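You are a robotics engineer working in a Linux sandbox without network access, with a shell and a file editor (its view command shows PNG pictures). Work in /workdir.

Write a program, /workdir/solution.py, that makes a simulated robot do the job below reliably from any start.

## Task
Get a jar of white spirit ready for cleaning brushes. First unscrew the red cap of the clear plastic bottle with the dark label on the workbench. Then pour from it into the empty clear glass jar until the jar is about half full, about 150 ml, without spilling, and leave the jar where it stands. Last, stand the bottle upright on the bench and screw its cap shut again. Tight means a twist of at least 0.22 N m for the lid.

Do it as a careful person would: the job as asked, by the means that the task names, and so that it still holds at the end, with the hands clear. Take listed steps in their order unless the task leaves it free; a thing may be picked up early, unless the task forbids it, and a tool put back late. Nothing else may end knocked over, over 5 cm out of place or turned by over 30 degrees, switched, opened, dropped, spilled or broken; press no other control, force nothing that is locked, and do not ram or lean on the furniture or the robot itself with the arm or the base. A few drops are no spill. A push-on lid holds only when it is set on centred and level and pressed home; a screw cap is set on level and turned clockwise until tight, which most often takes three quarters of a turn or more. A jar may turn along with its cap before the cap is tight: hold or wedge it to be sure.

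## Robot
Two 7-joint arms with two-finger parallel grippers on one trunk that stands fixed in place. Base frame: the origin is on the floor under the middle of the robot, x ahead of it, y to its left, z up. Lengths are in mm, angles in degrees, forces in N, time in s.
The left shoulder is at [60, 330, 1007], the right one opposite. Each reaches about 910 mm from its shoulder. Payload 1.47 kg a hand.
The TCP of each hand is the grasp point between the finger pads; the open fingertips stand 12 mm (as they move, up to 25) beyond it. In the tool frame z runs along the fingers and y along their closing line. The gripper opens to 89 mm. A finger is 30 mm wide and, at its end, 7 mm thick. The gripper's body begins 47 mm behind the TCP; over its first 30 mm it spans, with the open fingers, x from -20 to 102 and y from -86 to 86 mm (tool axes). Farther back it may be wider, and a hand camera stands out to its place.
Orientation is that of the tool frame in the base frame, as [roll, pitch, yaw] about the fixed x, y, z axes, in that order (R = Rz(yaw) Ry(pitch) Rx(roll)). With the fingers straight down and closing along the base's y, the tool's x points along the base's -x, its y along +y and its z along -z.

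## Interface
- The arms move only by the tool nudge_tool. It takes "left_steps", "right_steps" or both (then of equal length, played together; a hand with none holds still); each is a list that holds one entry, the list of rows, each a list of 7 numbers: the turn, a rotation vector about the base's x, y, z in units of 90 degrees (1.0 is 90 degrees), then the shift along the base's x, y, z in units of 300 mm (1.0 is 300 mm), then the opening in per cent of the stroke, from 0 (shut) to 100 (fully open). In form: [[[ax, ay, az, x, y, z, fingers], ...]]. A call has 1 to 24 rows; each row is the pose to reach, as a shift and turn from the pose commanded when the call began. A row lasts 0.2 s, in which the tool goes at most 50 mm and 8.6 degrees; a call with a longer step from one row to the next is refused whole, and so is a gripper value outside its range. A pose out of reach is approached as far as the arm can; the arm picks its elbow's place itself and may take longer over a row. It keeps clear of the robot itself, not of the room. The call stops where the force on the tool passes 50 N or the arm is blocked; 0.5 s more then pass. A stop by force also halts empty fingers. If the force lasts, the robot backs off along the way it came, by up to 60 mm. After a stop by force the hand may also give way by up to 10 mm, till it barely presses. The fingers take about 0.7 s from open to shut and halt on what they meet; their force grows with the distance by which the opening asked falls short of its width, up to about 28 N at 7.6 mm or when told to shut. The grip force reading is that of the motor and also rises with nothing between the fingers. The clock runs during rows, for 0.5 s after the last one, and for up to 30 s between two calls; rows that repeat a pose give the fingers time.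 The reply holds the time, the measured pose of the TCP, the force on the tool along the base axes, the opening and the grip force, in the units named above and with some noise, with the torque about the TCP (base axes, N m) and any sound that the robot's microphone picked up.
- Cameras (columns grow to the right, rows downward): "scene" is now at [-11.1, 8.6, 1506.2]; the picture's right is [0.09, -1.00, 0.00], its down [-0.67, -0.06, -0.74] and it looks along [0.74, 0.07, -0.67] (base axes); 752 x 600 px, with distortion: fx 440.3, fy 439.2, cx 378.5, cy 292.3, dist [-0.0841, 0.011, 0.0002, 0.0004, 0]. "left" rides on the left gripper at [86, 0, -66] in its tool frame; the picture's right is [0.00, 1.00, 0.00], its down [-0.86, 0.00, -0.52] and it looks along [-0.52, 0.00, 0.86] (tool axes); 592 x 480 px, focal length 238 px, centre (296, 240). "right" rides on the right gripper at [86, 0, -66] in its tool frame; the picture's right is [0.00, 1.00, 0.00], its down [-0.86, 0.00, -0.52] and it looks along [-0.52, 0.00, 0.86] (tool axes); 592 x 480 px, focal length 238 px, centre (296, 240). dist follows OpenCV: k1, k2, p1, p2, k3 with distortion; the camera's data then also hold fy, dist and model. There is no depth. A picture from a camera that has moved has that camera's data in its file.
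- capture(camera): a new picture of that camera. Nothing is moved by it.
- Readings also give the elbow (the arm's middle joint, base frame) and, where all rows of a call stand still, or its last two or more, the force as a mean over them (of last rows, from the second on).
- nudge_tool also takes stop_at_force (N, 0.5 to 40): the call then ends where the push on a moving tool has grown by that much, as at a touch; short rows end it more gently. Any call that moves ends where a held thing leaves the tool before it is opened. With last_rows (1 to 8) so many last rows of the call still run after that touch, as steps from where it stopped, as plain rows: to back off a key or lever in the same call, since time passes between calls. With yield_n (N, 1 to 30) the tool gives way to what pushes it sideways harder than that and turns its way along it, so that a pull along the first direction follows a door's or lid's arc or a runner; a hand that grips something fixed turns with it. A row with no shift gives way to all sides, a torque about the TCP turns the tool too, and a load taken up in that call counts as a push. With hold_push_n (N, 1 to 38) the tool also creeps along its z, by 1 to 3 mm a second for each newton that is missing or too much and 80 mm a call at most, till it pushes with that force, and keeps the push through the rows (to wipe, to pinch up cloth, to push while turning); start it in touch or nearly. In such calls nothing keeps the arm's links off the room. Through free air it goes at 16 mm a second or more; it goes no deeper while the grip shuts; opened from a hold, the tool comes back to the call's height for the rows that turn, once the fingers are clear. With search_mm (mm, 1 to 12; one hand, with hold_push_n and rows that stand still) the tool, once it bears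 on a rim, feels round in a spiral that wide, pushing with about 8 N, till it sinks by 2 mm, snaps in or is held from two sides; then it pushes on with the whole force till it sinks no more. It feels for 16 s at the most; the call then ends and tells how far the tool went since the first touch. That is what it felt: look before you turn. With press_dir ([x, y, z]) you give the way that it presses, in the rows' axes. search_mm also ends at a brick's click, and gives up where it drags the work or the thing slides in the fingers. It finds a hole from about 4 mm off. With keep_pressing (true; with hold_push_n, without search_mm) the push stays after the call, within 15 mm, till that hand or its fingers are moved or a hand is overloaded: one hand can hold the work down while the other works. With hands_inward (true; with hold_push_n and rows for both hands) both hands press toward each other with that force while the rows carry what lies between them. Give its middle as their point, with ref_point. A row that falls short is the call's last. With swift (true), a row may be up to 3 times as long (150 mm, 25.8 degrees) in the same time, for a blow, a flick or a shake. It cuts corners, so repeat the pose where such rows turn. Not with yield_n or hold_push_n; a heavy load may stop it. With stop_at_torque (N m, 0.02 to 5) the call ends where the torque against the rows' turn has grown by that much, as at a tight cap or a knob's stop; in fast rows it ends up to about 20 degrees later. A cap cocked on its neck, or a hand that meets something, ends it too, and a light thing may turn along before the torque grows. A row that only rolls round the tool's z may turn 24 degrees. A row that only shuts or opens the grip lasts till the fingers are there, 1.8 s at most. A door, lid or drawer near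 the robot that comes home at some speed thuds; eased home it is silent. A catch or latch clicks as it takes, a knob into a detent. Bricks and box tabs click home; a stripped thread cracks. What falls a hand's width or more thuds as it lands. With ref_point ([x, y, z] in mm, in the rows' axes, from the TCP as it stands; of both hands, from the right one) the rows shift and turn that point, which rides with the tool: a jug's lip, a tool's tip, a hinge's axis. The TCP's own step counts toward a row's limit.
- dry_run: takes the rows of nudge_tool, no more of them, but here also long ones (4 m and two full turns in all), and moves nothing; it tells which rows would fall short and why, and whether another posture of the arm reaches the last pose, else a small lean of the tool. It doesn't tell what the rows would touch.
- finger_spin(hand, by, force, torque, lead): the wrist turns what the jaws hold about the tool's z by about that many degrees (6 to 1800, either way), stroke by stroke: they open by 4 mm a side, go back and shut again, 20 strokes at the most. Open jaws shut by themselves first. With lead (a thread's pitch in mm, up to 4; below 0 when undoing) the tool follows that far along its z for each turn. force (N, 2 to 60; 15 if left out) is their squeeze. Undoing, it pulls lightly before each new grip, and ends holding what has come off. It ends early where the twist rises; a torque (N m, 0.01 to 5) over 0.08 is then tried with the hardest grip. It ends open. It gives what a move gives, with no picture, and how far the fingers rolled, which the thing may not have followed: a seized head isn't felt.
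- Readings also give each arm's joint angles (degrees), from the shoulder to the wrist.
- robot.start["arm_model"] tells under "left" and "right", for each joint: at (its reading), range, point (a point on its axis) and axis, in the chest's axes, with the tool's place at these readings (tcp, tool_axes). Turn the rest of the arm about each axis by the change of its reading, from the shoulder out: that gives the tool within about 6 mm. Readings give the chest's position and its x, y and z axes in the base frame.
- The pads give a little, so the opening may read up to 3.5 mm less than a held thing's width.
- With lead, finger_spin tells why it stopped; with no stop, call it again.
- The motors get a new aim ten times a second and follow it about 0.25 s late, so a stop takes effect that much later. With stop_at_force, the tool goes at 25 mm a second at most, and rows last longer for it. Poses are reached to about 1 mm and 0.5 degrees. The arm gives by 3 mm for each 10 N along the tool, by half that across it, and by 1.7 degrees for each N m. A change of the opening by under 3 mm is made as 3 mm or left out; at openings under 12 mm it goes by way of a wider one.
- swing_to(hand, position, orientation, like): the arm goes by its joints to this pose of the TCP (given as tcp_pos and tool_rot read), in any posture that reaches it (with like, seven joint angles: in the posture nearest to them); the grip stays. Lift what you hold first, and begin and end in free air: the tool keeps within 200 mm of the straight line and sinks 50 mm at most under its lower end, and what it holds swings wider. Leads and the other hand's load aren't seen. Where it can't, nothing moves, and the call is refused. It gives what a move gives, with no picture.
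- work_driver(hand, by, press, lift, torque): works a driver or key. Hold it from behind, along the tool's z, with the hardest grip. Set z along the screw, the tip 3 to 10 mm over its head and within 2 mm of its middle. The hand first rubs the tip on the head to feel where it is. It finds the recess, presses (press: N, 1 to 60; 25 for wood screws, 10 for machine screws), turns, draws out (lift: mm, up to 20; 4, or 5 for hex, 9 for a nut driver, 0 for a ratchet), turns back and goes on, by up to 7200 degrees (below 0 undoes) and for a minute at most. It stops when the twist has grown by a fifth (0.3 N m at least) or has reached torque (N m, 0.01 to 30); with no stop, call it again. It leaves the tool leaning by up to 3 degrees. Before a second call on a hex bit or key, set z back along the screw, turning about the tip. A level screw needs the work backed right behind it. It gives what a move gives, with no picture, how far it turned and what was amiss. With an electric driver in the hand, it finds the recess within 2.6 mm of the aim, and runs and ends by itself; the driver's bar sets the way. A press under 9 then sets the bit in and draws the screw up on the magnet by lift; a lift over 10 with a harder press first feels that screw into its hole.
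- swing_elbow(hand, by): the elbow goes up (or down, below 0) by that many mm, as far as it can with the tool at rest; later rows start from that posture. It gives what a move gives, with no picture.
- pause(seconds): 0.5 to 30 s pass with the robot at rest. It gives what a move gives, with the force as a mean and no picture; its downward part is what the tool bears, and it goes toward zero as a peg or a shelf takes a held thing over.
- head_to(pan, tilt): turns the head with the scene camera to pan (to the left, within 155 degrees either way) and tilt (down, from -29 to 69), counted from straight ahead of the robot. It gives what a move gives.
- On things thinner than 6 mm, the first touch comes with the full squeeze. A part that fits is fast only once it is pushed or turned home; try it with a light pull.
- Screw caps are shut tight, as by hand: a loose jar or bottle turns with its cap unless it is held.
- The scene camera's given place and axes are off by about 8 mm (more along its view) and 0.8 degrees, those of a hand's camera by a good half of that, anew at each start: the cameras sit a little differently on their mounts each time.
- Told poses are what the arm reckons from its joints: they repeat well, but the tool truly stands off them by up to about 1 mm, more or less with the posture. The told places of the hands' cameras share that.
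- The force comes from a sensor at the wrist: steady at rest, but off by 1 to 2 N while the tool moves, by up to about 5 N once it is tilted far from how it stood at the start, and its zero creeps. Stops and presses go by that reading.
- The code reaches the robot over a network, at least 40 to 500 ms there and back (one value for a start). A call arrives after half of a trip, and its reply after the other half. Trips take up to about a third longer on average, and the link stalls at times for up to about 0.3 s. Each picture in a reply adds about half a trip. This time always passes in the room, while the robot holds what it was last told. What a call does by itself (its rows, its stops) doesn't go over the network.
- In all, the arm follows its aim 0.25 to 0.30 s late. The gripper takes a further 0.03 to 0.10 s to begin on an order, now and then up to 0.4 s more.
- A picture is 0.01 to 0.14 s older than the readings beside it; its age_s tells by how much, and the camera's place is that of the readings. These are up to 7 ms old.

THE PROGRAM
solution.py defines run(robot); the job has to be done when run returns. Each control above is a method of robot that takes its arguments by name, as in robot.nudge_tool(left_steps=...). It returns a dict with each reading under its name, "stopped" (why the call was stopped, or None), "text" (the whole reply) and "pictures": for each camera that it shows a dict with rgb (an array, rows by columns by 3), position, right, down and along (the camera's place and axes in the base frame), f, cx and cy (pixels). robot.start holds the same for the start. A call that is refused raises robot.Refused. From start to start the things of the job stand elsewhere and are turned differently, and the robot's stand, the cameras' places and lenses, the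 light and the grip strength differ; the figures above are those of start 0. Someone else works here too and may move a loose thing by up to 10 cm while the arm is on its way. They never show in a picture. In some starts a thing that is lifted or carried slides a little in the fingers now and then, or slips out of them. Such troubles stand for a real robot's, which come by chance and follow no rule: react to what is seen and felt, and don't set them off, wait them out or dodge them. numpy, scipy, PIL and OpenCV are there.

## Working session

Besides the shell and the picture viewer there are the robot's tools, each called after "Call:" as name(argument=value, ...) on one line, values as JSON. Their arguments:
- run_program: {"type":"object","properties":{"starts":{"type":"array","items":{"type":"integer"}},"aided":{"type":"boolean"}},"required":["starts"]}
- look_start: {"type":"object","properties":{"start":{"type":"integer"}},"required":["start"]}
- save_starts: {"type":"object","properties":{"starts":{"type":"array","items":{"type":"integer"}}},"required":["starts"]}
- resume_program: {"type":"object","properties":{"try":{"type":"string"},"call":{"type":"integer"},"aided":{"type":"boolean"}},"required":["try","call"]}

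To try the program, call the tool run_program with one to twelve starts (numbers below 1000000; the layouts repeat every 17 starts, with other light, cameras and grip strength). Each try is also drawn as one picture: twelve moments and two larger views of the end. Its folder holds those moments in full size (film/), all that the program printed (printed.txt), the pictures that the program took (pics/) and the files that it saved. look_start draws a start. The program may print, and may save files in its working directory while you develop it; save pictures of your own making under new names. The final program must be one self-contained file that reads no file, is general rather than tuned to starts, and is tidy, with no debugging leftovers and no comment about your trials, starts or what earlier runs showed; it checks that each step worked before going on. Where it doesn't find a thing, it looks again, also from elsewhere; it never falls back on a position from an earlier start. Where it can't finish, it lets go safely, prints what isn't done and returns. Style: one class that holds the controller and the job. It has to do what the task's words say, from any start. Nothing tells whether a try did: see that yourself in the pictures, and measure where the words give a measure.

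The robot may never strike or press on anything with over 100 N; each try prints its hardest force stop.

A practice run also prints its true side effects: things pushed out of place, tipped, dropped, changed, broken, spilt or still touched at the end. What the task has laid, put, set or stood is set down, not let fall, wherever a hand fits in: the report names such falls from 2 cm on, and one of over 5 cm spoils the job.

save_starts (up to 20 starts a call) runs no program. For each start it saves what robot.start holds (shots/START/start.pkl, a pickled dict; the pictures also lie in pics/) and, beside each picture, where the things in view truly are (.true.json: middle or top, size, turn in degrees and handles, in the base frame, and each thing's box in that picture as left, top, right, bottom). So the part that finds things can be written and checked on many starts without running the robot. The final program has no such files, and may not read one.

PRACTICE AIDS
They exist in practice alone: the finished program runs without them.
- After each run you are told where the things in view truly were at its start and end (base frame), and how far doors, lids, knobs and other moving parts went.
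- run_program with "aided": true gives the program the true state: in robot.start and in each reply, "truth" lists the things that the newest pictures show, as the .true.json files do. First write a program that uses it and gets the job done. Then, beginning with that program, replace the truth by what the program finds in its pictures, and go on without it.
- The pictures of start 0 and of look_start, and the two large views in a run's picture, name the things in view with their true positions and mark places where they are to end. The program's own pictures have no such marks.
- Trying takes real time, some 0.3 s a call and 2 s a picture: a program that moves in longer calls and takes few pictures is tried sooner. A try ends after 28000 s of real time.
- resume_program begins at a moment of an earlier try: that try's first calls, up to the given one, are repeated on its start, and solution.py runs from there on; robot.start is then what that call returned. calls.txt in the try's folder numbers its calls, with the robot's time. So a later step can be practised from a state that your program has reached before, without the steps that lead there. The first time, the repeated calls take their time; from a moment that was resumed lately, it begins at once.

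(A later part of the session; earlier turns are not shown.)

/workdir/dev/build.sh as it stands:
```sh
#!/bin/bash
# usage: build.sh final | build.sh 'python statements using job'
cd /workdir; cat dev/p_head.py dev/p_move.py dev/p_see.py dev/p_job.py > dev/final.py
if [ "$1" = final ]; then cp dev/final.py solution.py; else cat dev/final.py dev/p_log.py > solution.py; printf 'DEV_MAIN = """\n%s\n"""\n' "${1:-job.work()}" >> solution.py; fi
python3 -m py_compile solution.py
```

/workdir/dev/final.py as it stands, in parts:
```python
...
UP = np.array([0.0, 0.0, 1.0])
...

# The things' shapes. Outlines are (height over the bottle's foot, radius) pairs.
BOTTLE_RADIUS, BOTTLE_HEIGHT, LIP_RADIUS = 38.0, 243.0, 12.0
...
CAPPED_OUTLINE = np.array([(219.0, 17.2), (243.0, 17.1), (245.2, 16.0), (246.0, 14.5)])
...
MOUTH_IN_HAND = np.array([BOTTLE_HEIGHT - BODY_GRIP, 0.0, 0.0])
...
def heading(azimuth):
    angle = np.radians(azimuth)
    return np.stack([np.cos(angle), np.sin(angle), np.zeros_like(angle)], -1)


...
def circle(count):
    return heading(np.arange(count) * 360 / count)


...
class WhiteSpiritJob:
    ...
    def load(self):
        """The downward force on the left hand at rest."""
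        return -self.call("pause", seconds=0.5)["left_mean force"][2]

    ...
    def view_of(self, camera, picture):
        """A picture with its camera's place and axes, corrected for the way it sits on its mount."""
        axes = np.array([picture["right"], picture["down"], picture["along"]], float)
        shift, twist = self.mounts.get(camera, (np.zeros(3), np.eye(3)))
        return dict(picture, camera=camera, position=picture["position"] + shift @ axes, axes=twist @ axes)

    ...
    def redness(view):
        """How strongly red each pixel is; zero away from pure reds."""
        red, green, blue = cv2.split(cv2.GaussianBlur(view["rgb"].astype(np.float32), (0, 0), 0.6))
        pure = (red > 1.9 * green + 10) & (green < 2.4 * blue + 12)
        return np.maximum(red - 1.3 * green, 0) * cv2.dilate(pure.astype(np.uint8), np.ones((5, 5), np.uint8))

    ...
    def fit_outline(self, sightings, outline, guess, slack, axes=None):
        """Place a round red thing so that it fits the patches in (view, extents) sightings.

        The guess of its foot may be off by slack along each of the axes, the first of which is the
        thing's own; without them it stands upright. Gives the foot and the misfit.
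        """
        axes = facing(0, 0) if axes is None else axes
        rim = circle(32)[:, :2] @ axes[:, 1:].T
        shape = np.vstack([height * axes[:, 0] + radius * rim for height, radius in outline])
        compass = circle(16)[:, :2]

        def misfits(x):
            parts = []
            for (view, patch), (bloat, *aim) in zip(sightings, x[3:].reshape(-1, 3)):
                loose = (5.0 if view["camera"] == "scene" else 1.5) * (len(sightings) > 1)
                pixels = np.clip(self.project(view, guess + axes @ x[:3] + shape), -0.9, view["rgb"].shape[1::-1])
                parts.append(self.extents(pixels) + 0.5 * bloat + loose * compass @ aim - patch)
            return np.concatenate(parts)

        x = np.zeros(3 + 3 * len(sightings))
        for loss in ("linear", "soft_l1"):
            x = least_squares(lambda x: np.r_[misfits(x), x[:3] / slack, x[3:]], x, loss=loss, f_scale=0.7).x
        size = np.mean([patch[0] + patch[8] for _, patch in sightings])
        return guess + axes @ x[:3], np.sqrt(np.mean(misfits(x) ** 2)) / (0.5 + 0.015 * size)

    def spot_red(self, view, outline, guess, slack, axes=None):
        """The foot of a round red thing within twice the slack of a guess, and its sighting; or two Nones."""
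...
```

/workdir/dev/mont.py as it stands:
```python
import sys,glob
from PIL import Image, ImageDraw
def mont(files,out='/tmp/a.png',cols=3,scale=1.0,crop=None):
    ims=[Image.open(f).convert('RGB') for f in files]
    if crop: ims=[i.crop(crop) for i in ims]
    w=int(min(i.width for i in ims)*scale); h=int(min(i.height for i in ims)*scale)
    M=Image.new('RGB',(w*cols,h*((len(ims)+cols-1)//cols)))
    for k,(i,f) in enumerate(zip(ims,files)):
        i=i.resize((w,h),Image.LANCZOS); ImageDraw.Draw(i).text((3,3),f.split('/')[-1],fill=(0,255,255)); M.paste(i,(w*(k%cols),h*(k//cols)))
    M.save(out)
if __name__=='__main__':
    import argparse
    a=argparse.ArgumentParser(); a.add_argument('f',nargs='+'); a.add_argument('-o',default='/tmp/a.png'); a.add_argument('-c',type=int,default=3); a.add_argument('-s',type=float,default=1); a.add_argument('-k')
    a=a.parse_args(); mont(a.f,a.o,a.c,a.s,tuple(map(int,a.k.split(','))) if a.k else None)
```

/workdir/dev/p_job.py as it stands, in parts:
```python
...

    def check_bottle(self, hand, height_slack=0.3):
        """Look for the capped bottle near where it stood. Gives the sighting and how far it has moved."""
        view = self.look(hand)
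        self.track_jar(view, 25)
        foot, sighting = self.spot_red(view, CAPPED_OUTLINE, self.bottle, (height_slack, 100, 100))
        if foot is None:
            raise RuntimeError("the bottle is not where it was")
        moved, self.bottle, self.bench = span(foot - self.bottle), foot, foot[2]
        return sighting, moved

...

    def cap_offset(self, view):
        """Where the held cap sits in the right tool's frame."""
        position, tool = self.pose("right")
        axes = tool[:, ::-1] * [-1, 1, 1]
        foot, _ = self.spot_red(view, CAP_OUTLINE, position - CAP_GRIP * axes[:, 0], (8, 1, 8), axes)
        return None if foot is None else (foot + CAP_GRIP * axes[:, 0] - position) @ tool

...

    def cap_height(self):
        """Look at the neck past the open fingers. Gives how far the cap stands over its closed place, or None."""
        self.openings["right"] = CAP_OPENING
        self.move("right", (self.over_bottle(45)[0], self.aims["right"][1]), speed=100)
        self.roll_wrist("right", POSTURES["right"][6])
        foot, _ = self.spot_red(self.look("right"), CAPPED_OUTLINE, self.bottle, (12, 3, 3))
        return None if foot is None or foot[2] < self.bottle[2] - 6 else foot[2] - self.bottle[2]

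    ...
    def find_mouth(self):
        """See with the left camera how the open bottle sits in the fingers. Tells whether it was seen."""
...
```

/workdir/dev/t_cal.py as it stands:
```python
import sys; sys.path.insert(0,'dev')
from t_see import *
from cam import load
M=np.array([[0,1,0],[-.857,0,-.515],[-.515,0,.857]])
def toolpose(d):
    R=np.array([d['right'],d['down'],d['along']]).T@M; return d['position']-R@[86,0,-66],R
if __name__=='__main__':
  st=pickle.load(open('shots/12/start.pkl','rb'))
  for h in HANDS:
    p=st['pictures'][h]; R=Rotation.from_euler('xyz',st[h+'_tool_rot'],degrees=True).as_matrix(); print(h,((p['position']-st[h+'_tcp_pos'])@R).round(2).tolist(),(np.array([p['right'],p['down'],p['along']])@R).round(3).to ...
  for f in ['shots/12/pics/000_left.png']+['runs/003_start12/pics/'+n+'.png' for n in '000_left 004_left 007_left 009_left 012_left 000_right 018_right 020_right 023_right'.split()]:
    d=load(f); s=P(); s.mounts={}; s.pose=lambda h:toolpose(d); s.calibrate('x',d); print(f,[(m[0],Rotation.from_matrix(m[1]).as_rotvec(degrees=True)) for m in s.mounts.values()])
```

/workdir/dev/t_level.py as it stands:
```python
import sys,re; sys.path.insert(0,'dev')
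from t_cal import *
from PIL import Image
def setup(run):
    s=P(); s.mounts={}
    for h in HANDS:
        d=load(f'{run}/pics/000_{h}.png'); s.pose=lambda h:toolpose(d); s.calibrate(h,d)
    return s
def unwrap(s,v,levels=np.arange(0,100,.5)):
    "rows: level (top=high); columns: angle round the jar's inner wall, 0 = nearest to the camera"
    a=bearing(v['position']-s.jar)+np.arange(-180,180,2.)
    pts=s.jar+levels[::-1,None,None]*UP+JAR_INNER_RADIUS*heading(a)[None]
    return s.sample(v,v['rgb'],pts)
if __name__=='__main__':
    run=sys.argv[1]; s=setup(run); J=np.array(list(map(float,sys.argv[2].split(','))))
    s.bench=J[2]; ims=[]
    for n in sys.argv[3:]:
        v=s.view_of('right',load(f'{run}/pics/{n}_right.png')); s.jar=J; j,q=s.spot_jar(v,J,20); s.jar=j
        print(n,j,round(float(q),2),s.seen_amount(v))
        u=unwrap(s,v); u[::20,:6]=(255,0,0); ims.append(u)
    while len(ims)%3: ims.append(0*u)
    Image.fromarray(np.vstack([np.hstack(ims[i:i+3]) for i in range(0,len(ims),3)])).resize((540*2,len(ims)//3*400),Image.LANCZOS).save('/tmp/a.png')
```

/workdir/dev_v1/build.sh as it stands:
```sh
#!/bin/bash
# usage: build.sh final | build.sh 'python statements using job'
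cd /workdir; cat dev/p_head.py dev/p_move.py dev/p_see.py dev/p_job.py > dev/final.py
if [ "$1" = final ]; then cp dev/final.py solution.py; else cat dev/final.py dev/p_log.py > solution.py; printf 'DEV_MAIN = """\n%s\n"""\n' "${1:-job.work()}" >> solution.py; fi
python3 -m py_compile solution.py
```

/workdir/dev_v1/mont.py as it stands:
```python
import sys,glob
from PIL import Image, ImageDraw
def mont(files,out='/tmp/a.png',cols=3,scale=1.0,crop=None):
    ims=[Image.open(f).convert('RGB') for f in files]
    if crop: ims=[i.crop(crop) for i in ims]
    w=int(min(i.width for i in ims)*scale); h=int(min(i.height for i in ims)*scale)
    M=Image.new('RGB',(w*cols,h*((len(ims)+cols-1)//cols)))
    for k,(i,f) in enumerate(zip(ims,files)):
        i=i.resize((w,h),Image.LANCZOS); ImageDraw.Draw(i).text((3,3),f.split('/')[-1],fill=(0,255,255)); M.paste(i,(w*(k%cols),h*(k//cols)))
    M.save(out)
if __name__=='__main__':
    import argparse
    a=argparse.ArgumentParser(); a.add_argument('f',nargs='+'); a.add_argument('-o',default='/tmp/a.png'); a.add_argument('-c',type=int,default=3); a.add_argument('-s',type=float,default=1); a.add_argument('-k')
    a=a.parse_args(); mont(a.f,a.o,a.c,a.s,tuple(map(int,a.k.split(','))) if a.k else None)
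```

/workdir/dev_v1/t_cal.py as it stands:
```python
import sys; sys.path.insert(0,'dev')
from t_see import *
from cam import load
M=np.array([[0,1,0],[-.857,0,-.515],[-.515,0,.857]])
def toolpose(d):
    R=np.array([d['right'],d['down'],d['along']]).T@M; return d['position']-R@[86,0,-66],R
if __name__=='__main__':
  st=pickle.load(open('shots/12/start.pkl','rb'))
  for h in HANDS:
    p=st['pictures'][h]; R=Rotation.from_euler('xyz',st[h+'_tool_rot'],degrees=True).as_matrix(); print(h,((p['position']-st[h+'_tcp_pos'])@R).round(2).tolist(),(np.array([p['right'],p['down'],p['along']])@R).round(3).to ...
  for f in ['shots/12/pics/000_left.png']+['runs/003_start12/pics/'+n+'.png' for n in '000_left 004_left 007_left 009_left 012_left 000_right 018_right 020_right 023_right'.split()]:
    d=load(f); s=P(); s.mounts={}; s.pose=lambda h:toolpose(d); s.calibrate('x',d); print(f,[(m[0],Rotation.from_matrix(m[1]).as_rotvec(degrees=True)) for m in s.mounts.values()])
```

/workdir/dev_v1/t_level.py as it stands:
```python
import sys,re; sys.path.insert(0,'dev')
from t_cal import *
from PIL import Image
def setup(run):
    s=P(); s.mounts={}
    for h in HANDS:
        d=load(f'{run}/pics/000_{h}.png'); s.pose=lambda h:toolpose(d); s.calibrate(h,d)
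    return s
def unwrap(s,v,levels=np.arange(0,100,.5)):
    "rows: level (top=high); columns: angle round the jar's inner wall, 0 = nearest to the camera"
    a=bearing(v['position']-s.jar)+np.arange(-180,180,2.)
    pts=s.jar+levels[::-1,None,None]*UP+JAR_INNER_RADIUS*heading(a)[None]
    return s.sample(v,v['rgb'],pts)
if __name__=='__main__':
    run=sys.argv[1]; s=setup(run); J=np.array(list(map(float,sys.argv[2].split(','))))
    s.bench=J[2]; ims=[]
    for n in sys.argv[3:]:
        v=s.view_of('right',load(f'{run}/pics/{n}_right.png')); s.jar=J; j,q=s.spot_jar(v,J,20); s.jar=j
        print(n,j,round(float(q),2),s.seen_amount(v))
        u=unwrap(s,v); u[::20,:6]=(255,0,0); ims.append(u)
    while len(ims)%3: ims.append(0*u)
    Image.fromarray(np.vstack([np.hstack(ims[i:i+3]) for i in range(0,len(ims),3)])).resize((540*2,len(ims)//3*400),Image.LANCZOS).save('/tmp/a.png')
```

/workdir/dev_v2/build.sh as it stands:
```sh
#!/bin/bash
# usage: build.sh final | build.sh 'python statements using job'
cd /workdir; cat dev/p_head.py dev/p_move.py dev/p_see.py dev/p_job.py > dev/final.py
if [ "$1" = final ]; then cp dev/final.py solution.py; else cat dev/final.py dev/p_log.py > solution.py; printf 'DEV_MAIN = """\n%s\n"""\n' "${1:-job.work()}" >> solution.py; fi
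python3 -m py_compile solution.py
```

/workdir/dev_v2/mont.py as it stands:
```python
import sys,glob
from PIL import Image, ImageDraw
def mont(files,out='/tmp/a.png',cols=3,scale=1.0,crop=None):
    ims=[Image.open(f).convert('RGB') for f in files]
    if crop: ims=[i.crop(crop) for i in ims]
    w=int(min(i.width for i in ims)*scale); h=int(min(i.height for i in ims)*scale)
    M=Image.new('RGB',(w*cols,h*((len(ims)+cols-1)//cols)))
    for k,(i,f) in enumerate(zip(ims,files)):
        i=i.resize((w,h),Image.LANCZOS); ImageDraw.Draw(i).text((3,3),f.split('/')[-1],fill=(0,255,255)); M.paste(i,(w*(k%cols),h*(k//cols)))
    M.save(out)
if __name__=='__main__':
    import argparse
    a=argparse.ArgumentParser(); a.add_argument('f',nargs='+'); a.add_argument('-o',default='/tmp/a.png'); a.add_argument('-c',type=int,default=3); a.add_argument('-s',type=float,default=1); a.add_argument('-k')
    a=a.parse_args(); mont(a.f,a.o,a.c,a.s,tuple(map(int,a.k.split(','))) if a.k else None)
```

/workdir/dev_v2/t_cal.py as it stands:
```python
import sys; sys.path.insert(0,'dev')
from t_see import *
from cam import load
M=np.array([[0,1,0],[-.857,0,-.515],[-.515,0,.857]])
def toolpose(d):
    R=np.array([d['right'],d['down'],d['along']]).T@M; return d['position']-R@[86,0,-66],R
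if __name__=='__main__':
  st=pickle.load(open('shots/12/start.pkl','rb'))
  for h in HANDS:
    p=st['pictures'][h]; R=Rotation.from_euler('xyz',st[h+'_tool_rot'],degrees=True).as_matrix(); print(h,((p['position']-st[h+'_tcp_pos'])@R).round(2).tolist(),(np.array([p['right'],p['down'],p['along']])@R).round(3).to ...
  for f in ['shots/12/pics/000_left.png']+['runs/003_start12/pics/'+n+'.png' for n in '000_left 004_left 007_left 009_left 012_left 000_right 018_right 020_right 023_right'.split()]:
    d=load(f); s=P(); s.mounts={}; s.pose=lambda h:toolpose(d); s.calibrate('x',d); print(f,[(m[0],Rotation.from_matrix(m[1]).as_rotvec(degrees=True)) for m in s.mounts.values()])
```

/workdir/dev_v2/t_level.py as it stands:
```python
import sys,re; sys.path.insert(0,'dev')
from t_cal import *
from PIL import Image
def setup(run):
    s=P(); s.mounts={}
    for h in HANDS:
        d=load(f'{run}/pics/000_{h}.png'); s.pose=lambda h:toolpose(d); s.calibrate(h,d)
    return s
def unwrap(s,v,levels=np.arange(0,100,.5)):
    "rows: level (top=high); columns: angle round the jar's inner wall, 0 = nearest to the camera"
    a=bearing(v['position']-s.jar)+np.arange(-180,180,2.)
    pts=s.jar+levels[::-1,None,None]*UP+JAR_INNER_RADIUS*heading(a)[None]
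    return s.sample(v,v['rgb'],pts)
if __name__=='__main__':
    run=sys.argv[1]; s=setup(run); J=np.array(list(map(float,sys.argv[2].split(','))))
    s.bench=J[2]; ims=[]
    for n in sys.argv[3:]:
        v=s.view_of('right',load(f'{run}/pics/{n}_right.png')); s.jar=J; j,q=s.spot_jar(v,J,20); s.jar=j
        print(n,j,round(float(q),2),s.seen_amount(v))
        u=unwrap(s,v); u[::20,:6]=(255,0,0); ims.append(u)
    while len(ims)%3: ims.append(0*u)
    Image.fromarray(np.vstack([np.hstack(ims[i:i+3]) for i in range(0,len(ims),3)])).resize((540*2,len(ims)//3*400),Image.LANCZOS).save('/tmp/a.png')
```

View /tmp/a.png

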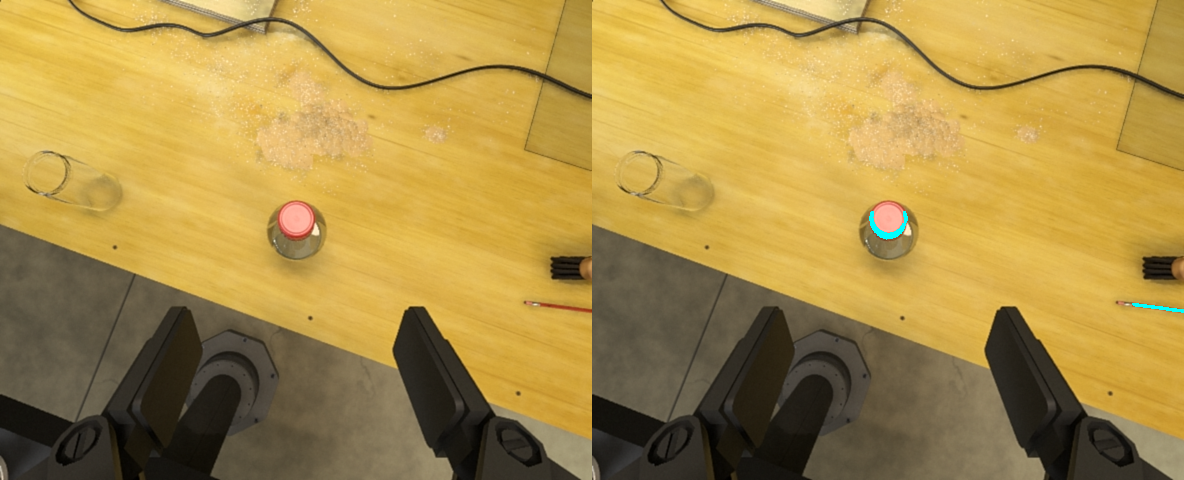

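```bash
cd /workdir && python3 - <<'EOF'
from PIL import Image
import numpy as np
im=np.array(Image.open('runs/011_start19/pics/010_right.png').convert('RGB')).astype(int)
for y in range(196,244,2): print(y, im[y,296], end=' | ')
print(); print('sawdust',im[130,300],im[140,330],'wood',im[250,400],im[100,200])
EOF
grep -n -B3 "Looking again" runs/011_start30/printed.txt | cut -c1-200; grep -n -A22 "fill (" runs/011_start5/printed.txt | cut -c1-200; grep -E "find_mouth|find_neck" runs/011_start16/printed.txt; cat runs/011_start5/pics/010_right.json 2>/dev/null | head -c 600
```

```text
196 [227 186  80] | 198 [231 186  85] | 200 [203 130  61] | 202 [245 143 121] | 204 [235 137 122] | 206 [255 179 161] | 208 [253 174 155] | 210 [254 175 156] | 212 [255 177 159] | 214 [255 178 158] | 216 [251 170 150] | 218 [255 172 153] | 220 [253 169 150] | 222 [254 174 156] | 224 [255 179 160] | 226 [255 176 158] | 228 [254 174 155] | 230 [255 179 162] | 232 [237 142 125] | 234 [255 150 134] | 236 [172  55  37] | 238 [164  82  49] | 240 [138  88  50] | 242 [137 114  71] | 
sawdust [215 175 108] [215 175 107] wood [230 188  83] [235 198 101]
10-#7 [3s] t=18.2 nudge_tool right p=[595.9, -169.1, 1145.0] F=[0.3, 0.5, 0.1] w=88.9/88.9 q=[-83, 29, 115, 110, -41, 52, 27]
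11-#8 [1s] t=18.2 capture right TRUE bottle=[689, -144, 901]/0 sh jar=[746, 174, 834]/0 lid=[689, -144, 1015]/0
12-    track_jar (array([740. , 164. , 793.5]), array([731. , 174. , 793.5]))
13:Looking again, as the bottle is not where it was.
153:    fill (161.6, np.float64(90.39886407759074))
154-#98 [9s] t=180.1 nudge_tool left p=[512.6, 450.3, 1083.2] F=[0.8, 1.0, -0.4] w=72.8/34.0 q=[26, 12, -68, 152, -50, -83, 25]
155-#99 [2s] t=180.1 capture scene TRUE bottle=[515, 450, 1048]/2 sh jar=[547, 304, 834]/0 lid=[622, -119, 1076]/2
156-    track_jar (array([539. , 304. , 780.9]), array([544. , 306. , 780.9]))
157-#100 [7s] t=184.2 nudge_tool left p=[505.0, -30.3, 1090.1] F=[0.2, 0.5, -0.8] w=72.8/34.0 q=[67, 12, -30, 143, -2, -64, 6]
158-#101 [2s] t=184.2 capture left TRUE bottle=[506, -29, 1042]/5 sh jar=[547, 304, 834]/0 lid=[622, -120, 1076]/2
159-    find_mouth (False, array([86.9,  1.5, -2.5]))
160-#102 [7s] t=188.2 nudge_tool left p=[622.8, -122.6, 954.6] F=[0.6, 0.8, -0.4] w=72.8/34.0 q=[56, 53, -24, 105, 2, -64, 17]
161-#103 [4s] t=190.0 nudge_tool left p=[622.9, -122.4, 950.7] F=[0.5, 0.4, -0.2] w=72.8/34.0 q=[56, 53, -24, 104, 3, -65, 17] STOP: stopped in row 5 (left hand): the force on the tool changed by as m
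162-#104 [3s] t=191.7 nudge_tool left p=[622.9, -122.4, 950.9] F=[0.28, 0.65, 1.35] w=88.4/34.0 q=[56, 54, -23, 104, 3, -65, 17]
163-#105 [3s] t=191.7 capture left TRUE bottle=[631, -128, 901]/0 sh jar=[547, 304, 834]/0 lid=[622, -119, 1076]/2
164-    find_mouth (False, array([86.9,  1.5, -2.5]))
165-#106 [3s] t=191.7 capture left TRUE bottle=[631, -128, 901]/0 sh jar=[547, 304, 834]/0 lid=[622, -119, 1076]/2
166-    find_mouth (False, array([86.9,  1.5, -2.5]))
167-The bottle's neck is not seen; going by the left hand's grip on it.
168-    find_neck [ 619.6 -121.8  794.7]
169-#107 [3s] t=194.7 nudge_tool left p=[618.9, -121.9, 925.1] F=[0.1, 0.7, 2.1] w=88.4/34.0 q=[55, 57, -22, 103, 4, -67, 17]
170-#108 [3s] t=196.5 nudge_tool left p=[619.1, -121.5, 925.1] F=[0.33, 0.83, 1.89] w=73.6/34.0 q=[55, 57, -22, 103, 4, -67, 17]
171-#109 [2s] t=196.5 capture left TRUE bottle=[631, -130, 902]/1 sh jar=[547, 304, 834]/0 lid=[622, -119, 1076]/2
172-    find_mouth (True, array([98.5,  3.4, 14. ]))
173-    find_neck [ 627.4 -132.4  780.7]
174-#110 [10s] t=201.1 nudge_tool right p=[622.6, -119.1, 1080.1] F=[0.0, 0.0, 0.5] w=73.6/34.0 q=[-10, 39, 58, 57, -33, 99, -154]
175-#111 [2s] t=201.1 capture right TRUE bottle=[631, -130, 902]/1 sh jar=[547, 304, 834]/0 lid=[623, -119, 1077]/1
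    find_mouth (True, array([113. ,  -2.6,  -0.9]))
    find_neck [ 656.4 -217.9  779.9]
    find_mouth (True, array([112.2,  -2.5,  -2. ]))
    find_mouth (True, array([109.9,  -2.1,  -3.5]))
    find_mouth (True, array([108.3,  -1.6,  -5.7]))
    find_mouth (True, array([ 97.4,  -1.7, -13.3]))
    find_mouth (True, array([96.1, -1.6, 13.9]))
    find_neck [ 680.1 -231.5  779.9]
    find_mouth (True, array([113.4,  -3.3,   2.3]))
    find_neck [ 683.  -230.2  780.4]
```

```bash
cd /workdir && for s in 5 16 18 20 23 25 26 29 30 31 27; do echo -n "$s: "; grep -E "find_mouth" runs/011_start$s/printed.txt | sed -E 's/ *find_mouth \((T|F)[a-z]+, array\(/\1/; s/\)\)//; s/ //g' | tr '\n' ' '; echo; done; sed -n '/lift_bottle/,/watch_jar/p' runs/011_start5/printed.txt | cut -c1-180; grep "TRUE" runs/011_start5/printed.txt | sed -n '20,48p' | awk '{print $1,$3,$5,$7,$8,$9}' | tr '\n' ';'
```

```text
5: T[111.9,1.5,2.] T[90.4,2.2,-1.3] T[86.9,1.5,-2.5] F[86.9,1.5,-2.5] F[86.9,1.5,-2.5] F[86.9,1.5,-2.5] F[86.9,1.5,-2.5] T[98.5,3.4,14.] 
16: T[113.,-2.6,-0.9] T[112.2,-2.5,-2.] T[109.9,-2.1,-3.5] T[108.3,-1.6,-5.7] T[97.4,-1.7,-13.3] T[96.1,-1.6,13.9] T[113.4,-3.3,2.3] 
18: T[110.8,-2.,-3.] T[111.1,-2.6,-2.7] T[110.,-2.5,-2.6] T[109.3,-1.5,-2.5] T[111.2,-1.8,-3.1] T[110.7,-3.,-3.6] T[113.5,-3.4,0.8] 
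20: T[111.3,-0.1,-0.3] T[111.4,-0.7,-0.6] T[112.,-0.6,-0.3] T[111.9,-1.,-1.] T[111.6,-0.5,-0.6] T[111.5,-0.3,-0.7] T[112.3,0.2,0.7] 
23: T[111.2,-2.8,-3.] T[97.1,-2.2,-4.] T[94.9,-2.9,-6.7] T[94.2,-2.2,-6.5] T[95.1,-3.5,-8.9] T[94.5,-3.7,-2.8] T[112.7,-3.7,1.6] 
25: T[112.5,-1.1,1.] T[112.6,-1.4,1.3] T[112.,-0.9,1.5] T[111.9,-0.6,1.7] T[112.9,-1.,0.8] T[112.5,-2.,0.5] T[113.1,-2.6,1.5] 
26: T[112.6,1.5,1.2] T[104.,2.6,-2.1] T[100.3,2.2,-3.5] T[100.6,1.3,-2.9] T[99.2,2.6,-3.6] T[98.6,2.1,8.] T[113.3,3.6,2.5] 
29: T[110.5,0.5,-0.6] T[110.9,0.6,-1.2] T[110.,0.6,-2.9] T[108.,0.,-5.4] T[102.2,0.5,-9.5] T[100.4,0.,-8.2] T[113.2,1.3,1.5] 
30: T[112.,0.7,0.2] T[110.8,-0.6,-2.7] T[111.5,0.4,-2.1] T[111.5,0.4,-2.1] T[111.1,2.5,-3.3] T[110.7,0.1,0.5] T[112.9,1.,1.4] 
31: T[110.3,-0.9,-3.9] T[110.2,-1.9,-3.7] T[109.7,-2.2,-5.1] T[109.3,-1.3,-3.] T[110.4,-0.7,-3.7] T[110.1,-1.6,-3.7] T[113.3,-0.5,-1.2] 
27: T[110.7,-1.2,-1.2] T[110.5,-0.4,-0.7] T[110.3,-0.7,-1.] T[110.,-0.8,-0.4] T[102.9,-1.1,-9.5] T[100.8,-0.3,-0.9] T[112.2,-2.,1.] 
    lift_bottle (359, 86.5)
#53 [1s] t=123.8 dry_run left every row is in reach
    plan_pour (np.float64(13.351705458979477), 22)
#54 [12s] t=127.6 nudge_tool left p=[508.6, 450.4, 1056.9] F=[1.2, 0.6, -1.4] w=72.8/34.3 q=[25, 26, -69, 151, -45, -95, 30]
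#55 [4s] t=127.6 capture left TRUE bottle=[511, 450, 1025]/1 sh jar=[547, 304, 834]/0 lid=[622, -120, 1069]/1
    find_mouth (True, array([90.4,  2.2, -1.3]))
#56 [5s] t=127.6 capture scene TRUE bottle=[511, 450, 1025]/1 sh jar=[547, 304, 834]/0 lid=[622, -120, 1069]/1
    track_jar (array([539. , 303. , 780.9]), array([544. , 306. , 780.9]))
#57 [10s] t=131.8 nudge_tool left p=[518.4, 420.9, 978.5] F=[1.4, 1.0, -1.5] w=72.8/34.3 q=[37, 28, -71, 158, -38, -83, -9]
#58 [3s] t=131.8 capture left TRUE bottle=[516, 443, 951]/39 sh jar=[547, 304, 834]/0 lid=[622, -120, 1069]/1
    find_mouth (True, array([86.9,  1.5, -2.5]))
#59 [5s] t=131.8 capture scene TRUE bottle=[516, 443, 951]/39 sh jar=[547, 304, 834]/0 lid=[622, -120, 1069]/1
    track_jar (array([539. , 304. , 780.9]), array([544. , 306. , 780.9]))
#60 [64s] t=137.4 nudge_tool left p=[523.8, 401.2, 914.1] F=[1.6, 1.4, -1.6] w=72.8/34.3 q=[61, 46, -75, 163, -14, -70, -37]
#61 [26s] t=137.4 capture left TRUE bottle=[518, 436, 910]/84 sh jar=[547, 304, 834]/0 lid=[622, -120, 1069]/1
    find_mouth (False, array([86.9,  1.5, -2.5]))
#62 [34s] t=137.4 capture scene TRUE bottle=[518, 436, 910]/84 sh jar=[547, 304, 834]/0 lid=[622, -120, 1069]/1
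    track_jar (None, array([544. , 306. , 780.9]))
#63 [147s] t=142.9 nudge_tool right p=[622.2, -119.1, 1080.6] F=[0.5, 0.1, 0.4] w=72.8/34.0 q=[5, 31, 26, 58, -13, 94, 56]
#64 [13s] t=142.9 capture right TRUE bottle=[518, 436, 910]/84 sh jar=[547, 304, 834]/0 lid=[622, -119, 1077]/2
    track_jar (array([549. , 299. , 780.9]), array([544. , 306. , 780.9]))
    watch_jar ('right', array([549. , 299. , 780.9]))
#56 t=127.6 scene bottle=[511, 450, 1025]/1;#58 t=131.8 left bottle=[516, 443, 951]/39;#59 t=131.8 scene bottle=[516, 443, 951]/39;#61 t=137.4 left bottle=[518, 436, 910]/84;#62 t=137.4 scene bottle=[518, 436, 910]/84;#64 t=142.9 right bottle=[518, 436, 910]/84;#68 t=147.5 right bottle=[518, 436, 913]/86;#70 t=149.3 right bottle=[518, 436, 914]/87;#72 t=151.1 right bottle=[518, 436, 916]/88;#74 t=152.9 right bottle=[518, 436, 916]/88;#76 t=154.8 right bottle=[518, 436, 916]/88;#78 t=156.6 right bottle=[518, 435, 916]/88;#80 t=158.3 right bottle=[518, 435, 917]/88;#82 t=160.1 right bottle=[518, 435, 917]/89;#84 t=162.0 right bottle=[518, 435, 917]/89;#86 t=163.9 right bottle=[518, 435, 917]/89;#88 t=165.6 right bottle=[518, 435, 918]/89;#90 t=167.4 right bottle=[518, 435, 918]/89;#92 t=169.3 right bottle=[519, 435, 919]/89;#94 t=171.1 right bottle=[518, 435, 919]/90;#97 t=175.3 right bottle=[518, 436, 901]/78;#99 t=180.1 scene bottle=[515, 450, 1048]/2;#101 t=184.2 left bottle=[506, -29, 1042]/5;#105 t=191.7 left bottle=[631, -128, 901]/0;#106 t=191.7 left bottle=[631, -128, 901]/0;#109 t=196.5 left bottle=[631, -130, 902]/1;#111 t=201.1 right bottle=[631, -130, 902]/1;#120 t=238.8 right bottle=[630, -131, 902]/0;
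```

```bash
cd /workdir && ls runs/011_start5/pics/*left.png | tr '\n' ' '; python3 dev/mont.py $(ls runs/011_start5/pics/*left.png | tail -8) -c 4 -s 0.65
```

```text
runs/011_start5/pics/000_left.png runs/011_start5/pics/043_left.png runs/011_start5/pics/059_left.png runs/011_start5/pics/067_left.png runs/011_start5/pics/070_left.png runs/011_start5/pics/073_left.png runs/011_start5/pics/117_left.png runs/011_start5/pics/122_left.png runs/011_start5/pics/123_left.png runs/011_start5/pics/126_left.png 
```

View /tmp/a.png

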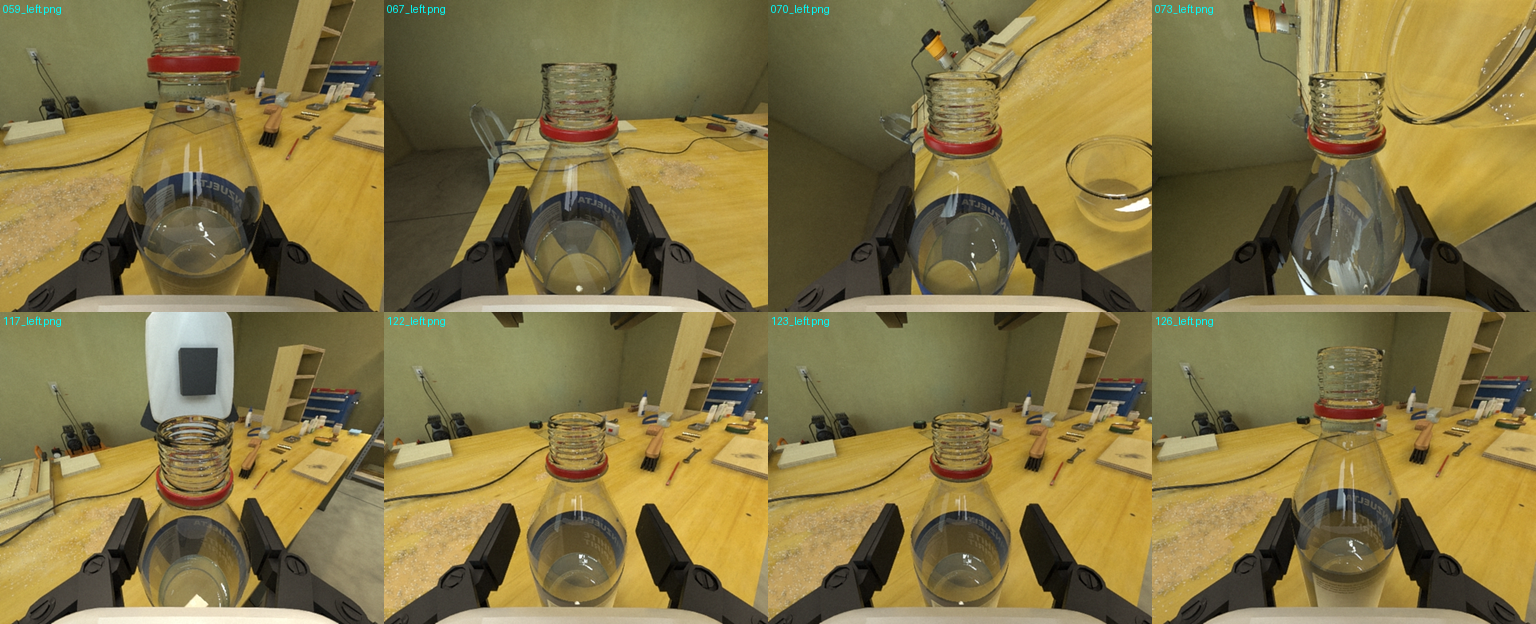

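```bash
cd /workdir && cat dev/t_see.py dev/cam.py; ls shots | wc -l; grep -n "OUTLINE" dev/p_*.py
```

```text
import sys,glob,pickle,time; sys.path.insert(0,'dev')
exec(open('dev/final.py').read()); P=lambda: WhiteSpiritJob.__new__(WhiteSpiritJob)
from jarview import truth
np.set_printoptions(precision=1,suppress=True,linewidth=200)
def mk(st):
    s=P(); s.mounts={}; s.pose=lambda h:(np.array(st[h+'_tcp_pos']),Rotation.from_euler('xyz',st[h+'_tool_rot'],degrees=True).as_matrix())
    for h in ('left','right'): s.calibrate(h,st['pictures'][h])
    return s
if __name__=='__main__':
  EB=[];EJ=[];PX=[]
  for i in sorted(int(f.split('/')[1]) for f in glob.glob('shots/*')):
    st=pickle.load(open(f'shots/{i}/start.pkl','rb')); T=truth(i); t0=time.time(); s=mk(st)
    V=[s.view_of(c,p) for c,p in st['pictures'].items()]
    B=T['white spirit bottle']*[1,1,0]+780*UP; J=T['brush jar']*[1,1,0]+780*UP
    b=s.search_bottle(V); s.bottle=B if b is None else b; s.bench=s.bottle[2]; j=s.search_jar(V)
    t1=time.time()-t0
    s.bench=780; s.bottle=B; o=[]
    for v in V:
        g=s.level_grid((720,0),380,760,2.,RIM_HEIGHT); sc=s.rim_scores(v,g); far=span(g-J)>45
        f,q=s.spot_jar(v,J,30); o.append(f'{q:.2f}/{sc[far].max():.2f}')
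        if v['camera']!='scene' and q>.3:
            d=J-v['position']; el=np.degrees(np.arctan2(-d[2]-102,span(d))); d[2]=0; d/=np.linalg.norm(d); EJ.append([(f-J)@d,np.cross(d,f-J)[2],el])
        if v['camera']!='scene':
            k=s.spot_red(v,CAPPED_OUTLINE,B,(.3,100,100))[0]
            if k is not None: d=B-v['position']; d[2]=0; d/=np.linalg.norm(d); PX.append([(k-B)@d,np.cross(d,k-B)[2]])
    if b is not None: EB.append(b-B)
    print(i,len(s.mounts),None if b is None else b-B,None if j is None else (j-J)[:2],*o,f'{t1:.1f}s')
  print('B',np.mean(EB,0),np.std(EB,0)); print('spot',np.median(PX,0),np.std(PX,0),len(PX)); EJ=np.array(EJ)
  for lo in (25,35,45,55): m=(EJ[:,2]>lo)&(EJ[:,2]<=lo+10); print(lo,m.sum(),EJ[m].mean(0),EJ[m].std(0))
import json,numpy as np,cv2
def load(f):
    p=json.load(open(f.replace('.png','.json'))); p={k:(np.array(v) if isinstance(v,list) else v) for k,v in p.items()}
    p['rgb']=cv2.imread(f)[...,::-1].copy(); return p
def project(p,P):
    C=(np.asarray(P,float)-p['position'])@np.array([p['right'],p['down'],p['along']]).T
    x,y=C[...,0]/C[...,2],C[...,1]/C[...,2]
    if 'dist' in p:
        k1,k2,p1,p2,k3=p['dist']; r=x*x+y*y; g=1+r*(k1+r*(k2+r*k3))
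        x,y=x*g+2*p1*x*y+p2*(r+2*x*x),y*g+p1*(r+2*y*y)+2*p2*x*y
    return np.stack([p['cx']+p['f']*x,p['cy']+p.get('fy',p['f'])*y],-1)
def sample(p,P,img=None):
    uv=project(p,P).astype(np.float32); return cv2.remap(p['rgb'] if img is None else img,uv[...,0],uv[...,1],cv2.INTER_CUBIC)
57
dev/p_head.py:22:CAPPED_OUTLINE = np.array([(219.0, 17.2), (243.0, 17.1), (245.2, 16.0), (246.0, 14.5)])
dev/p_head.py:23:CAP_OUTLINE = np.vstack([(224.5, 17.2), CAPPED_OUTLINE[1:]])
dev/p_head.py:24:RING_OUTLINE = np.array([(219.5, 16.5), (223.0, 16.5)])  # the red seal ring that stays on the neck
dev/p_job.py:39:        foot, sighting = self.spot_red(view, CAPPED_OUTLINE, self.bottle, (height_slack, 100, 100))
dev/p_job.py:144:            self.bottle = self.fit_outline([from_above, from_beside], CAPPED_OUTLINE, self.bottle, 50)[0]
dev/p_job.py:195:        foot, _ = self.spot_red(view, CAP_OUTLINE, position - CAP_GRIP * axes[:, 0], (8, 1, 8), axes)
dev/p_job.py:220:        foot, _ = self.spot_red(self.look("right"), CAPPED_OUTLINE, self.bottle, (12, 3, 3))
dev/p_job.py:312:        foot, _ = self.spot_red(self.look("left"), RING_OUTLINE, guess, (15, 3, 15), tool)
dev/p_see.py:141:                foot, misfit = self.fit_outline([(view, patch)], CAPPED_OUTLINE, cap - 232 * UP, 300)
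dev/p_see.py:148:            foot, misfit = self.fit_outline(list(near.values()), CAPPED_OUTLINE, foot, 300)
```

```bash
cd /workdir && cat > dev/t_reg.py <<'EOF'
"""replay the red-thing detections of logged runs against the logged truth"""
import sys,re; sys.path.insert(0,'dev')
from t_level import *
from multiprocessing import Pool
def captures(run):
    L=open(run+'/printed.txt').read().splitlines(); pics=[f for f in sorted(glob.glob(run+'/pics/*.png')) if '/000_' not in f]
    idx=[i for i,l in enumerate(L) if re.search(r' capture (left|right|scene)',l)]
    assert len(idx)==len(pics),(run,len(idx),len(pics))
    for i,f in zip(idx,pics):
        T={k:(np.array(eval(v),float),t) for k,v,t in re.findall(r'(bottle|jar|lid)=(\[[^]]*\])/(\w+)',L[i])}
        nxt=[]
        for l in L[i+1:]:
            if l.startswith('#'): break
            nxt.append(l)
        yield f,f[:-4].split('_')[-1],T,' '.join(nxt)
def one(run):
    s=setup(run); out=[]
    for f,cam,T,nxt in captures(run):
        d=load(f); v=s.view_of(cam,d)
        if ('check_bottle' in nxt or 'bottle is not where' in nxt or 'cap_height' in nxt) and 'lid' in T:
            B=T['lid'][0]-[0,0,235.3]; k=s.spot_red(v,CAPPED_OUTLINE,B+[3,3,0],(3,100,100))[0]; out.append(('capped'+cam,f,None if k is None else k-B))
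        elif 'find_mouth' in nxt and 'bottle' in T:
            p,R=toolpose(d); s.pose=lambda h:(p,R); s.look=lambda c:v
            if not hasattr(s,'mouth'): s.mouth=MOUTH_IN_HAND
            ok=s.find_mouth(); up=T['bottle'][1]=='0'
            if up or not ok: out.append(('ring',f,p+R@s.mouth-T['bottle'][0]-[0,0,121.7] if ok else None))
        elif 'cap_offset' in nxt and 'lid' in T:
            p,R=toolpose(d); s.pose=lambda h:(p,R); k=s.cap_offset(v)
            if np.linalg.norm(T['lid'][0]-p)<40: out.append(('held',f,None if k is None else (p+R@k-T['lid'][0]-[0,0,9.7])@R))
    return out
if __name__=='__main__':
    R=sum(Pool(8).map(one,[r for a in sys.argv[1:] for r in sorted(glob.glob(f'runs/{a}_start*'))]),[])
    for kind in sorted({r[0] for r in R}):
        E=np.array([r[2] for r in R if r[0]==kind and r[2] is not None]); print(kind,len(E),E.mean(0),E.std(0),np.abs(E).max(0),'missed',[r[1][5:-4].replace('/pics','') for r in R if r[0]==kind and r[2] is None])
        print('   worst',[(r[1][5:-4].replace('/pics',''),r[2].round(0).tolist()) for r in sorted([r for r in R if r[0]==kind and r[2] is not None],key=lambda r:-np.linalg.norm(r[2]))[:4]])
EOF
nproc; time python3 dev/t_reg.py 010 011; python3 dev/t_see.py | grep -E "None|^B|^spot"
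```

```text
2
3 2 None [ 0. 12.] 0.38/0.26 0.43/0.28 0.42/0.27 1.0s
107 2 None [3. 2.] 0.60/0.28 0.52/0.29 0.45/0.23 0.8s
132 2 None [1. 3.] 0.54/0.23 0.21/0.25 0.61/0.30 0.9s
136 2 None [-2.  0.] 0.54/0.25 0.32/0.24 0.47/0.25 1.0s
B [-6.6  0.8  1.8] [10.   4.3  6.8]
spot [-3.  -0.1] [6.3 2.7] 83multiprocessing.pool.RemoteTraceback: 
"""
Traceback (most recent call last):
  File "/workdir/dev/t_reg.py", line 18, in one
    for f,cam,T,nxt in captures(run):
                       ~~~~~~~~^^^^^
  File "/workdir/dev/t_reg.py", line 8, in captures
    assert len(idx)==len(pics),(run,len(idx),len(pics))
           ^^^^^^^^^^^^^^^^^^^
AssertionError: ('runs/010_start3', 15, 16)
"""

The above exception was the direct cause of the following exception:

Traceback (most recent call last):
  File "/workdir/dev/t_reg.py", line 32, in <module>
    R=sum(Pool(8).map(one,[r for a in sys.argv[1:] for r in sorted(glob.glob(f'runs/{a}_start*'))]),[])
          ~~~~~~~~~~~^^^^^^^^^^^^^^^^^^^^^^^^^^^^^^^^^^^^^^^^^^^^^^^^^^^^^^^^^^^^^^^^^^^^^^^^^^^^^^
AssertionError: ('runs/010_start3', 15, 16)

real	0m20.107s
user	0m36.218s
sys	0m1.931s
/workdir/dev/t_see.py:29: RuntimeWarning: Mean of empty slice.
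  for lo in (25,35,45,55): m=(EJ[:,2]>lo)&(EJ[:,2]<=lo+10); print(lo,m.sum(),EJ[m].mean(0),EJ[m].std(0))
numpy/_core/_methods.py:136: RuntimeWarning: invalid value encountered in divide
  ret = um.true_divide(
numpy/_core/_methods.py:222: RuntimeWarning: Degrees of freedom <= 0 for slice
  ret = _var(a, axis=axis, dtype=dtype, out=out, ddof=ddof,
numpy/_core/_methods.py:180: RuntimeWarning: invalid value encountered in divide
  arrmean = um.true_divide(arrmean, div, out=arrmean,
numpy/_core/_methods.py:211: RuntimeWarning: invalid value encountered in divide
  ret = um.true_divide(
```

```bash
cd /workdir && sed -i 's/assert len(idx)==len(pics),(run,len(idx),len(pics))/assert 0<=len(pics)-len(idx)<=1/; s/Pool(8)/Pool(2)/' dev/t_reg.py; echo OLD; python3 dev/t_reg.py 010 011
python3 - <<'EOF'
def sub(path, old, new, n=1):
    s=open(path).read(); assert s.count(old)==n,(path,old,s.count(old)); open(path,'w').write(s.replace(old,new))
H,M,S,J,L=('dev/p_%s.py'%n for n in 'head move see job log'.split())
sub(S,'''        """How strongly red each pixel is; zero away from pure reds."""''','''        """How strongly red each pixel is, whatever white glare lies on it; zero away from pure reds."""''')
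sub(S,'''        pure = (red > 1.9 * green + 10) & (green < 2.4 * blue + 12)
        return np.maximum(red - 1.3 * green, 0) * cv2''','''        strength = red - green - 0.5 * np.abs(green - blue)
        pure = (strength > 0.17 * red + 10) & (green - blue < 0.42 * (red - green))
        return np.maximum(strength, 0) * cv2''')
sub(S,'''        rim = circle(32)[:, :2] @ axes[:, 1:].T
        shape = np.vstack([height * axes[:, 0] + radius * rim for height, radius in outline])
''','''        shape = np.vstack([height * UP + radius * heading(np.linspace(-half, half, 33) - 90)
                           for height, radius, half in outline]) @ np.roll(axes, -1, axis=1).T
''')
sub(H,'''# The things' shapes. Outlines are (height over the bottle's foot, radius) pairs.''','''# The things' shapes. A row of an outline is a height over the bottle's foot, the radius there, and
# how far round it shows from the side that faces a gripping hand.''')
sub(H,'''CAPPED_OUTLINE = np.array([(219.0, 17.2), (243.0, 17.1), (245.2, 16.0), (246.0, 14.5)])
CAP_OUTLINE = np.vstack([(224.5, 17.2), CAPPED_OUTLINE[1:]])
RING_OUTLINE = np.array([(219.5, 16.5), (223.0, 16.5)])  #''','''CAPPED_OUTLINE = [(219.0, 17.2, 180), (243.0, 17.1, 180), (245.2, 16.0, 180), (246.0, 14.5, 180)]
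CAP_OUTLINE = [(224.5, 17.2, 180)] + CAPPED_OUTLINE[1:]
RING_OUTLINE = [(219.5, 16.5, 110), (223.0, 16.5, 110)]  #''')
EOF
dev/build.sh; echo NEW; python3 dev/t_reg.py 010 011;  python3 dev/t_see.py 2>/dev/null | grep -E "None|^B|^spot"
```

```text
OLD
cappedleft 23 [-0.9  0.9  1.3] [1.5 1.5 0.7] [3.7 3.5 2.8] missed []
   worst [('010_start11/034_left', [-4.0, 4.0, 3.0]), ('011_start31/031_left', [-4.0, 3.0, 2.0]), ('011_start20/032_left', [-3.0, 2.0, 1.0]), ('010_start3/034_left', [-1.0, 3.0, 1.0])]
cappedright 139 [0.9 0.2 0.3] [0.8 1.1 0.6] [2.7 2.8 1.5] missed ['011_start19/010_right', '011_start19/020_right', '011_start19/030_right', '011_start19/040_right', '011_start19/050_right', '011_start19/060_right', '011_start19/070_right', '011_start19/080_right', '011_start30/010_right']
   worst [('011_start31/029_right', [3.0, 1.0, 1.0]), ('011_start26/108_right', [2.0, 2.0, -1.0]), ('011_start18/010_right', [0.0, -3.0, 1.0]), ('011_start31/023_right', [3.0, 0.0, 1.0])]
held 40 [2.  0.1 0.3] [0.9 0.8 0.7] [5.  2.1 2. ] missed ['010_start2/108_right', '011_start26/098_right']
   worst [('011_start27/113_right', [5.0, 0.0, -2.0]), ('011_start16/097_right', [4.0, -1.0, -0.0]), ('011_start16/034_right', [3.0, -1.0, 1.0]), ('010_start16/034_right', [3.0, -0.0, 1.0])]
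ring 71 [-0.8  1.1 -0. ] [1.  1.  0.7] [3.  3.2 2.9] missed ['010_start4/053_left', '010_start4/054_left', '010_start4/121_left', '010_start4/122_left', '011_start5/073_left', '011_start5/117_left', '011_start5/122_left', '011_start5/123_left']
   worst [('011_start31/108_left', [-3.0, 3.0, -1.0]), ('011_start31/047_left', [-3.0, 2.0, -1.0]), ('010_start11/109_left', [-2.0, 3.0, 0.0]), ('010_start11/106_left', [-2.0, 2.0, 1.0])]
NEW
cappedleft 23 [-1.5  1.4  1.2] [1.4 1.5 0.7] [4.6 4.3 2.8] missed []
   worst [('011_start31/031_left', [-5.0, 4.0, 2.0]), ('010_start11/034_left', [-4.0, 4.0, 3.0]), ('010_start3/034_left', [-2.0, 4.0, 1.0]), ('011_start20/032_left', [-3.0, 3.0, 1.0])]
cappedright 148 [1.1 0.3 0.8] [0.9 1.1 0.6] [3.3 2.8 2.1] missed []
   worst [('011_start31/120_right', [3.0, -1.0, 1.0]), ('011_start31/029_right', [3.0, 1.0, 2.0]), ('011_start31/034_right', [3.0, 1.0, 2.0]), ('011_start31/023_right', [3.0, 0.0, 2.0])]
held 40 [2.  0.1 0.2] [1.  0.8 0.6] [5.1 2.  1.7] missed ['010_start2/108_right', '011_start26/098_right']
   worst [('011_start16/097_right', [5.0, -1.0, -1.0]), ('011_start27/113_right', [4.0, 0.0, -2.0]), ('011_start16/034_right', [3.0, -1.0, 0.0]), ('010_start16/034_right', [3.0, -0.0, 1.0])]
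ring 73 [ 0.4 -0.  -0.2] [5.1 4.7 0.9] [21.8 19.7  2.9] missed ['010_start2/058_left', '010_start4/063_left', '010_start4/065_left', '010_start4/112_left', '010_start7/060_left', '010_start7/062_left', '011_start20/099_left', '011_start25/045_left', '011_start25/086_left', '011_start31/059_left']
   worst [('010_start4/122_left', [22.0, -20.0, -2.0]), ('010_start4/121_left', [22.0, -20.0, -2.0]), ('010_start4/053_left', [21.0, -19.0, -2.0]), ('010_start4/054_left', [20.0, -18.0, -2.0])]
3 2 None [ 0. 12.] 0.38/0.26 0.43/0.28 0.42/0.27 1.0s
107 2 None [3. 2.] 0.60/0.28 0.52/0.29 0.45/0.23 0.8s
132 2 None [1. 3.] 0.54/0.23 0.21/0.25 0.61/0.30 0.7s
B [-7.3  0.7  2.1] [10.4  4.3  6.5]
spot [-3.3 -0.1] [6.5 2.7] 84
```

```bash
cd /workdir && cat > dev/t_mask.py <<'EOF'
import sys,re; sys.path.insert(0,'dev')
from t_level import *
s=P(); s.mounts={}; ims=[]
for n in sys.argv[1:]:
    r,f=n.split('/'); v=s.view_of(None,load(f'runs/{r}/pics/{f}.png')); red=s.redness(v); im=v['rgb'].copy()
    mask=(red>np.maximum(0.5*cv2.dilate(red,np.ones((5,5),np.uint8)),10)); im2=im.copy(); im2[mask]=(0,255,255)
    b=(slice(0,220),slice(150,450)) if 'left' in f else (slice(210,430),slice(150,450))
    ims.append(np.vstack([im[b],im2[b]]))
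while len(ims)%5: ims.append(0*ims[0])
Image.fromarray(np.vstack([np.hstack(ims[i:i+5]) for i in range(0,len(ims),5)])).save('/tmp/a.png')
EOF
python3 dev/t_mask.py 010_start4/122_left 010_start4/053_left 010_start4/063_left 010_start2/058_left 010_start7/060_left 011_start20/099_left 011_start25/045_left 011_start31/059_left 010_start2/108_right 011_start26/098_right
```

```text
(no output)
```

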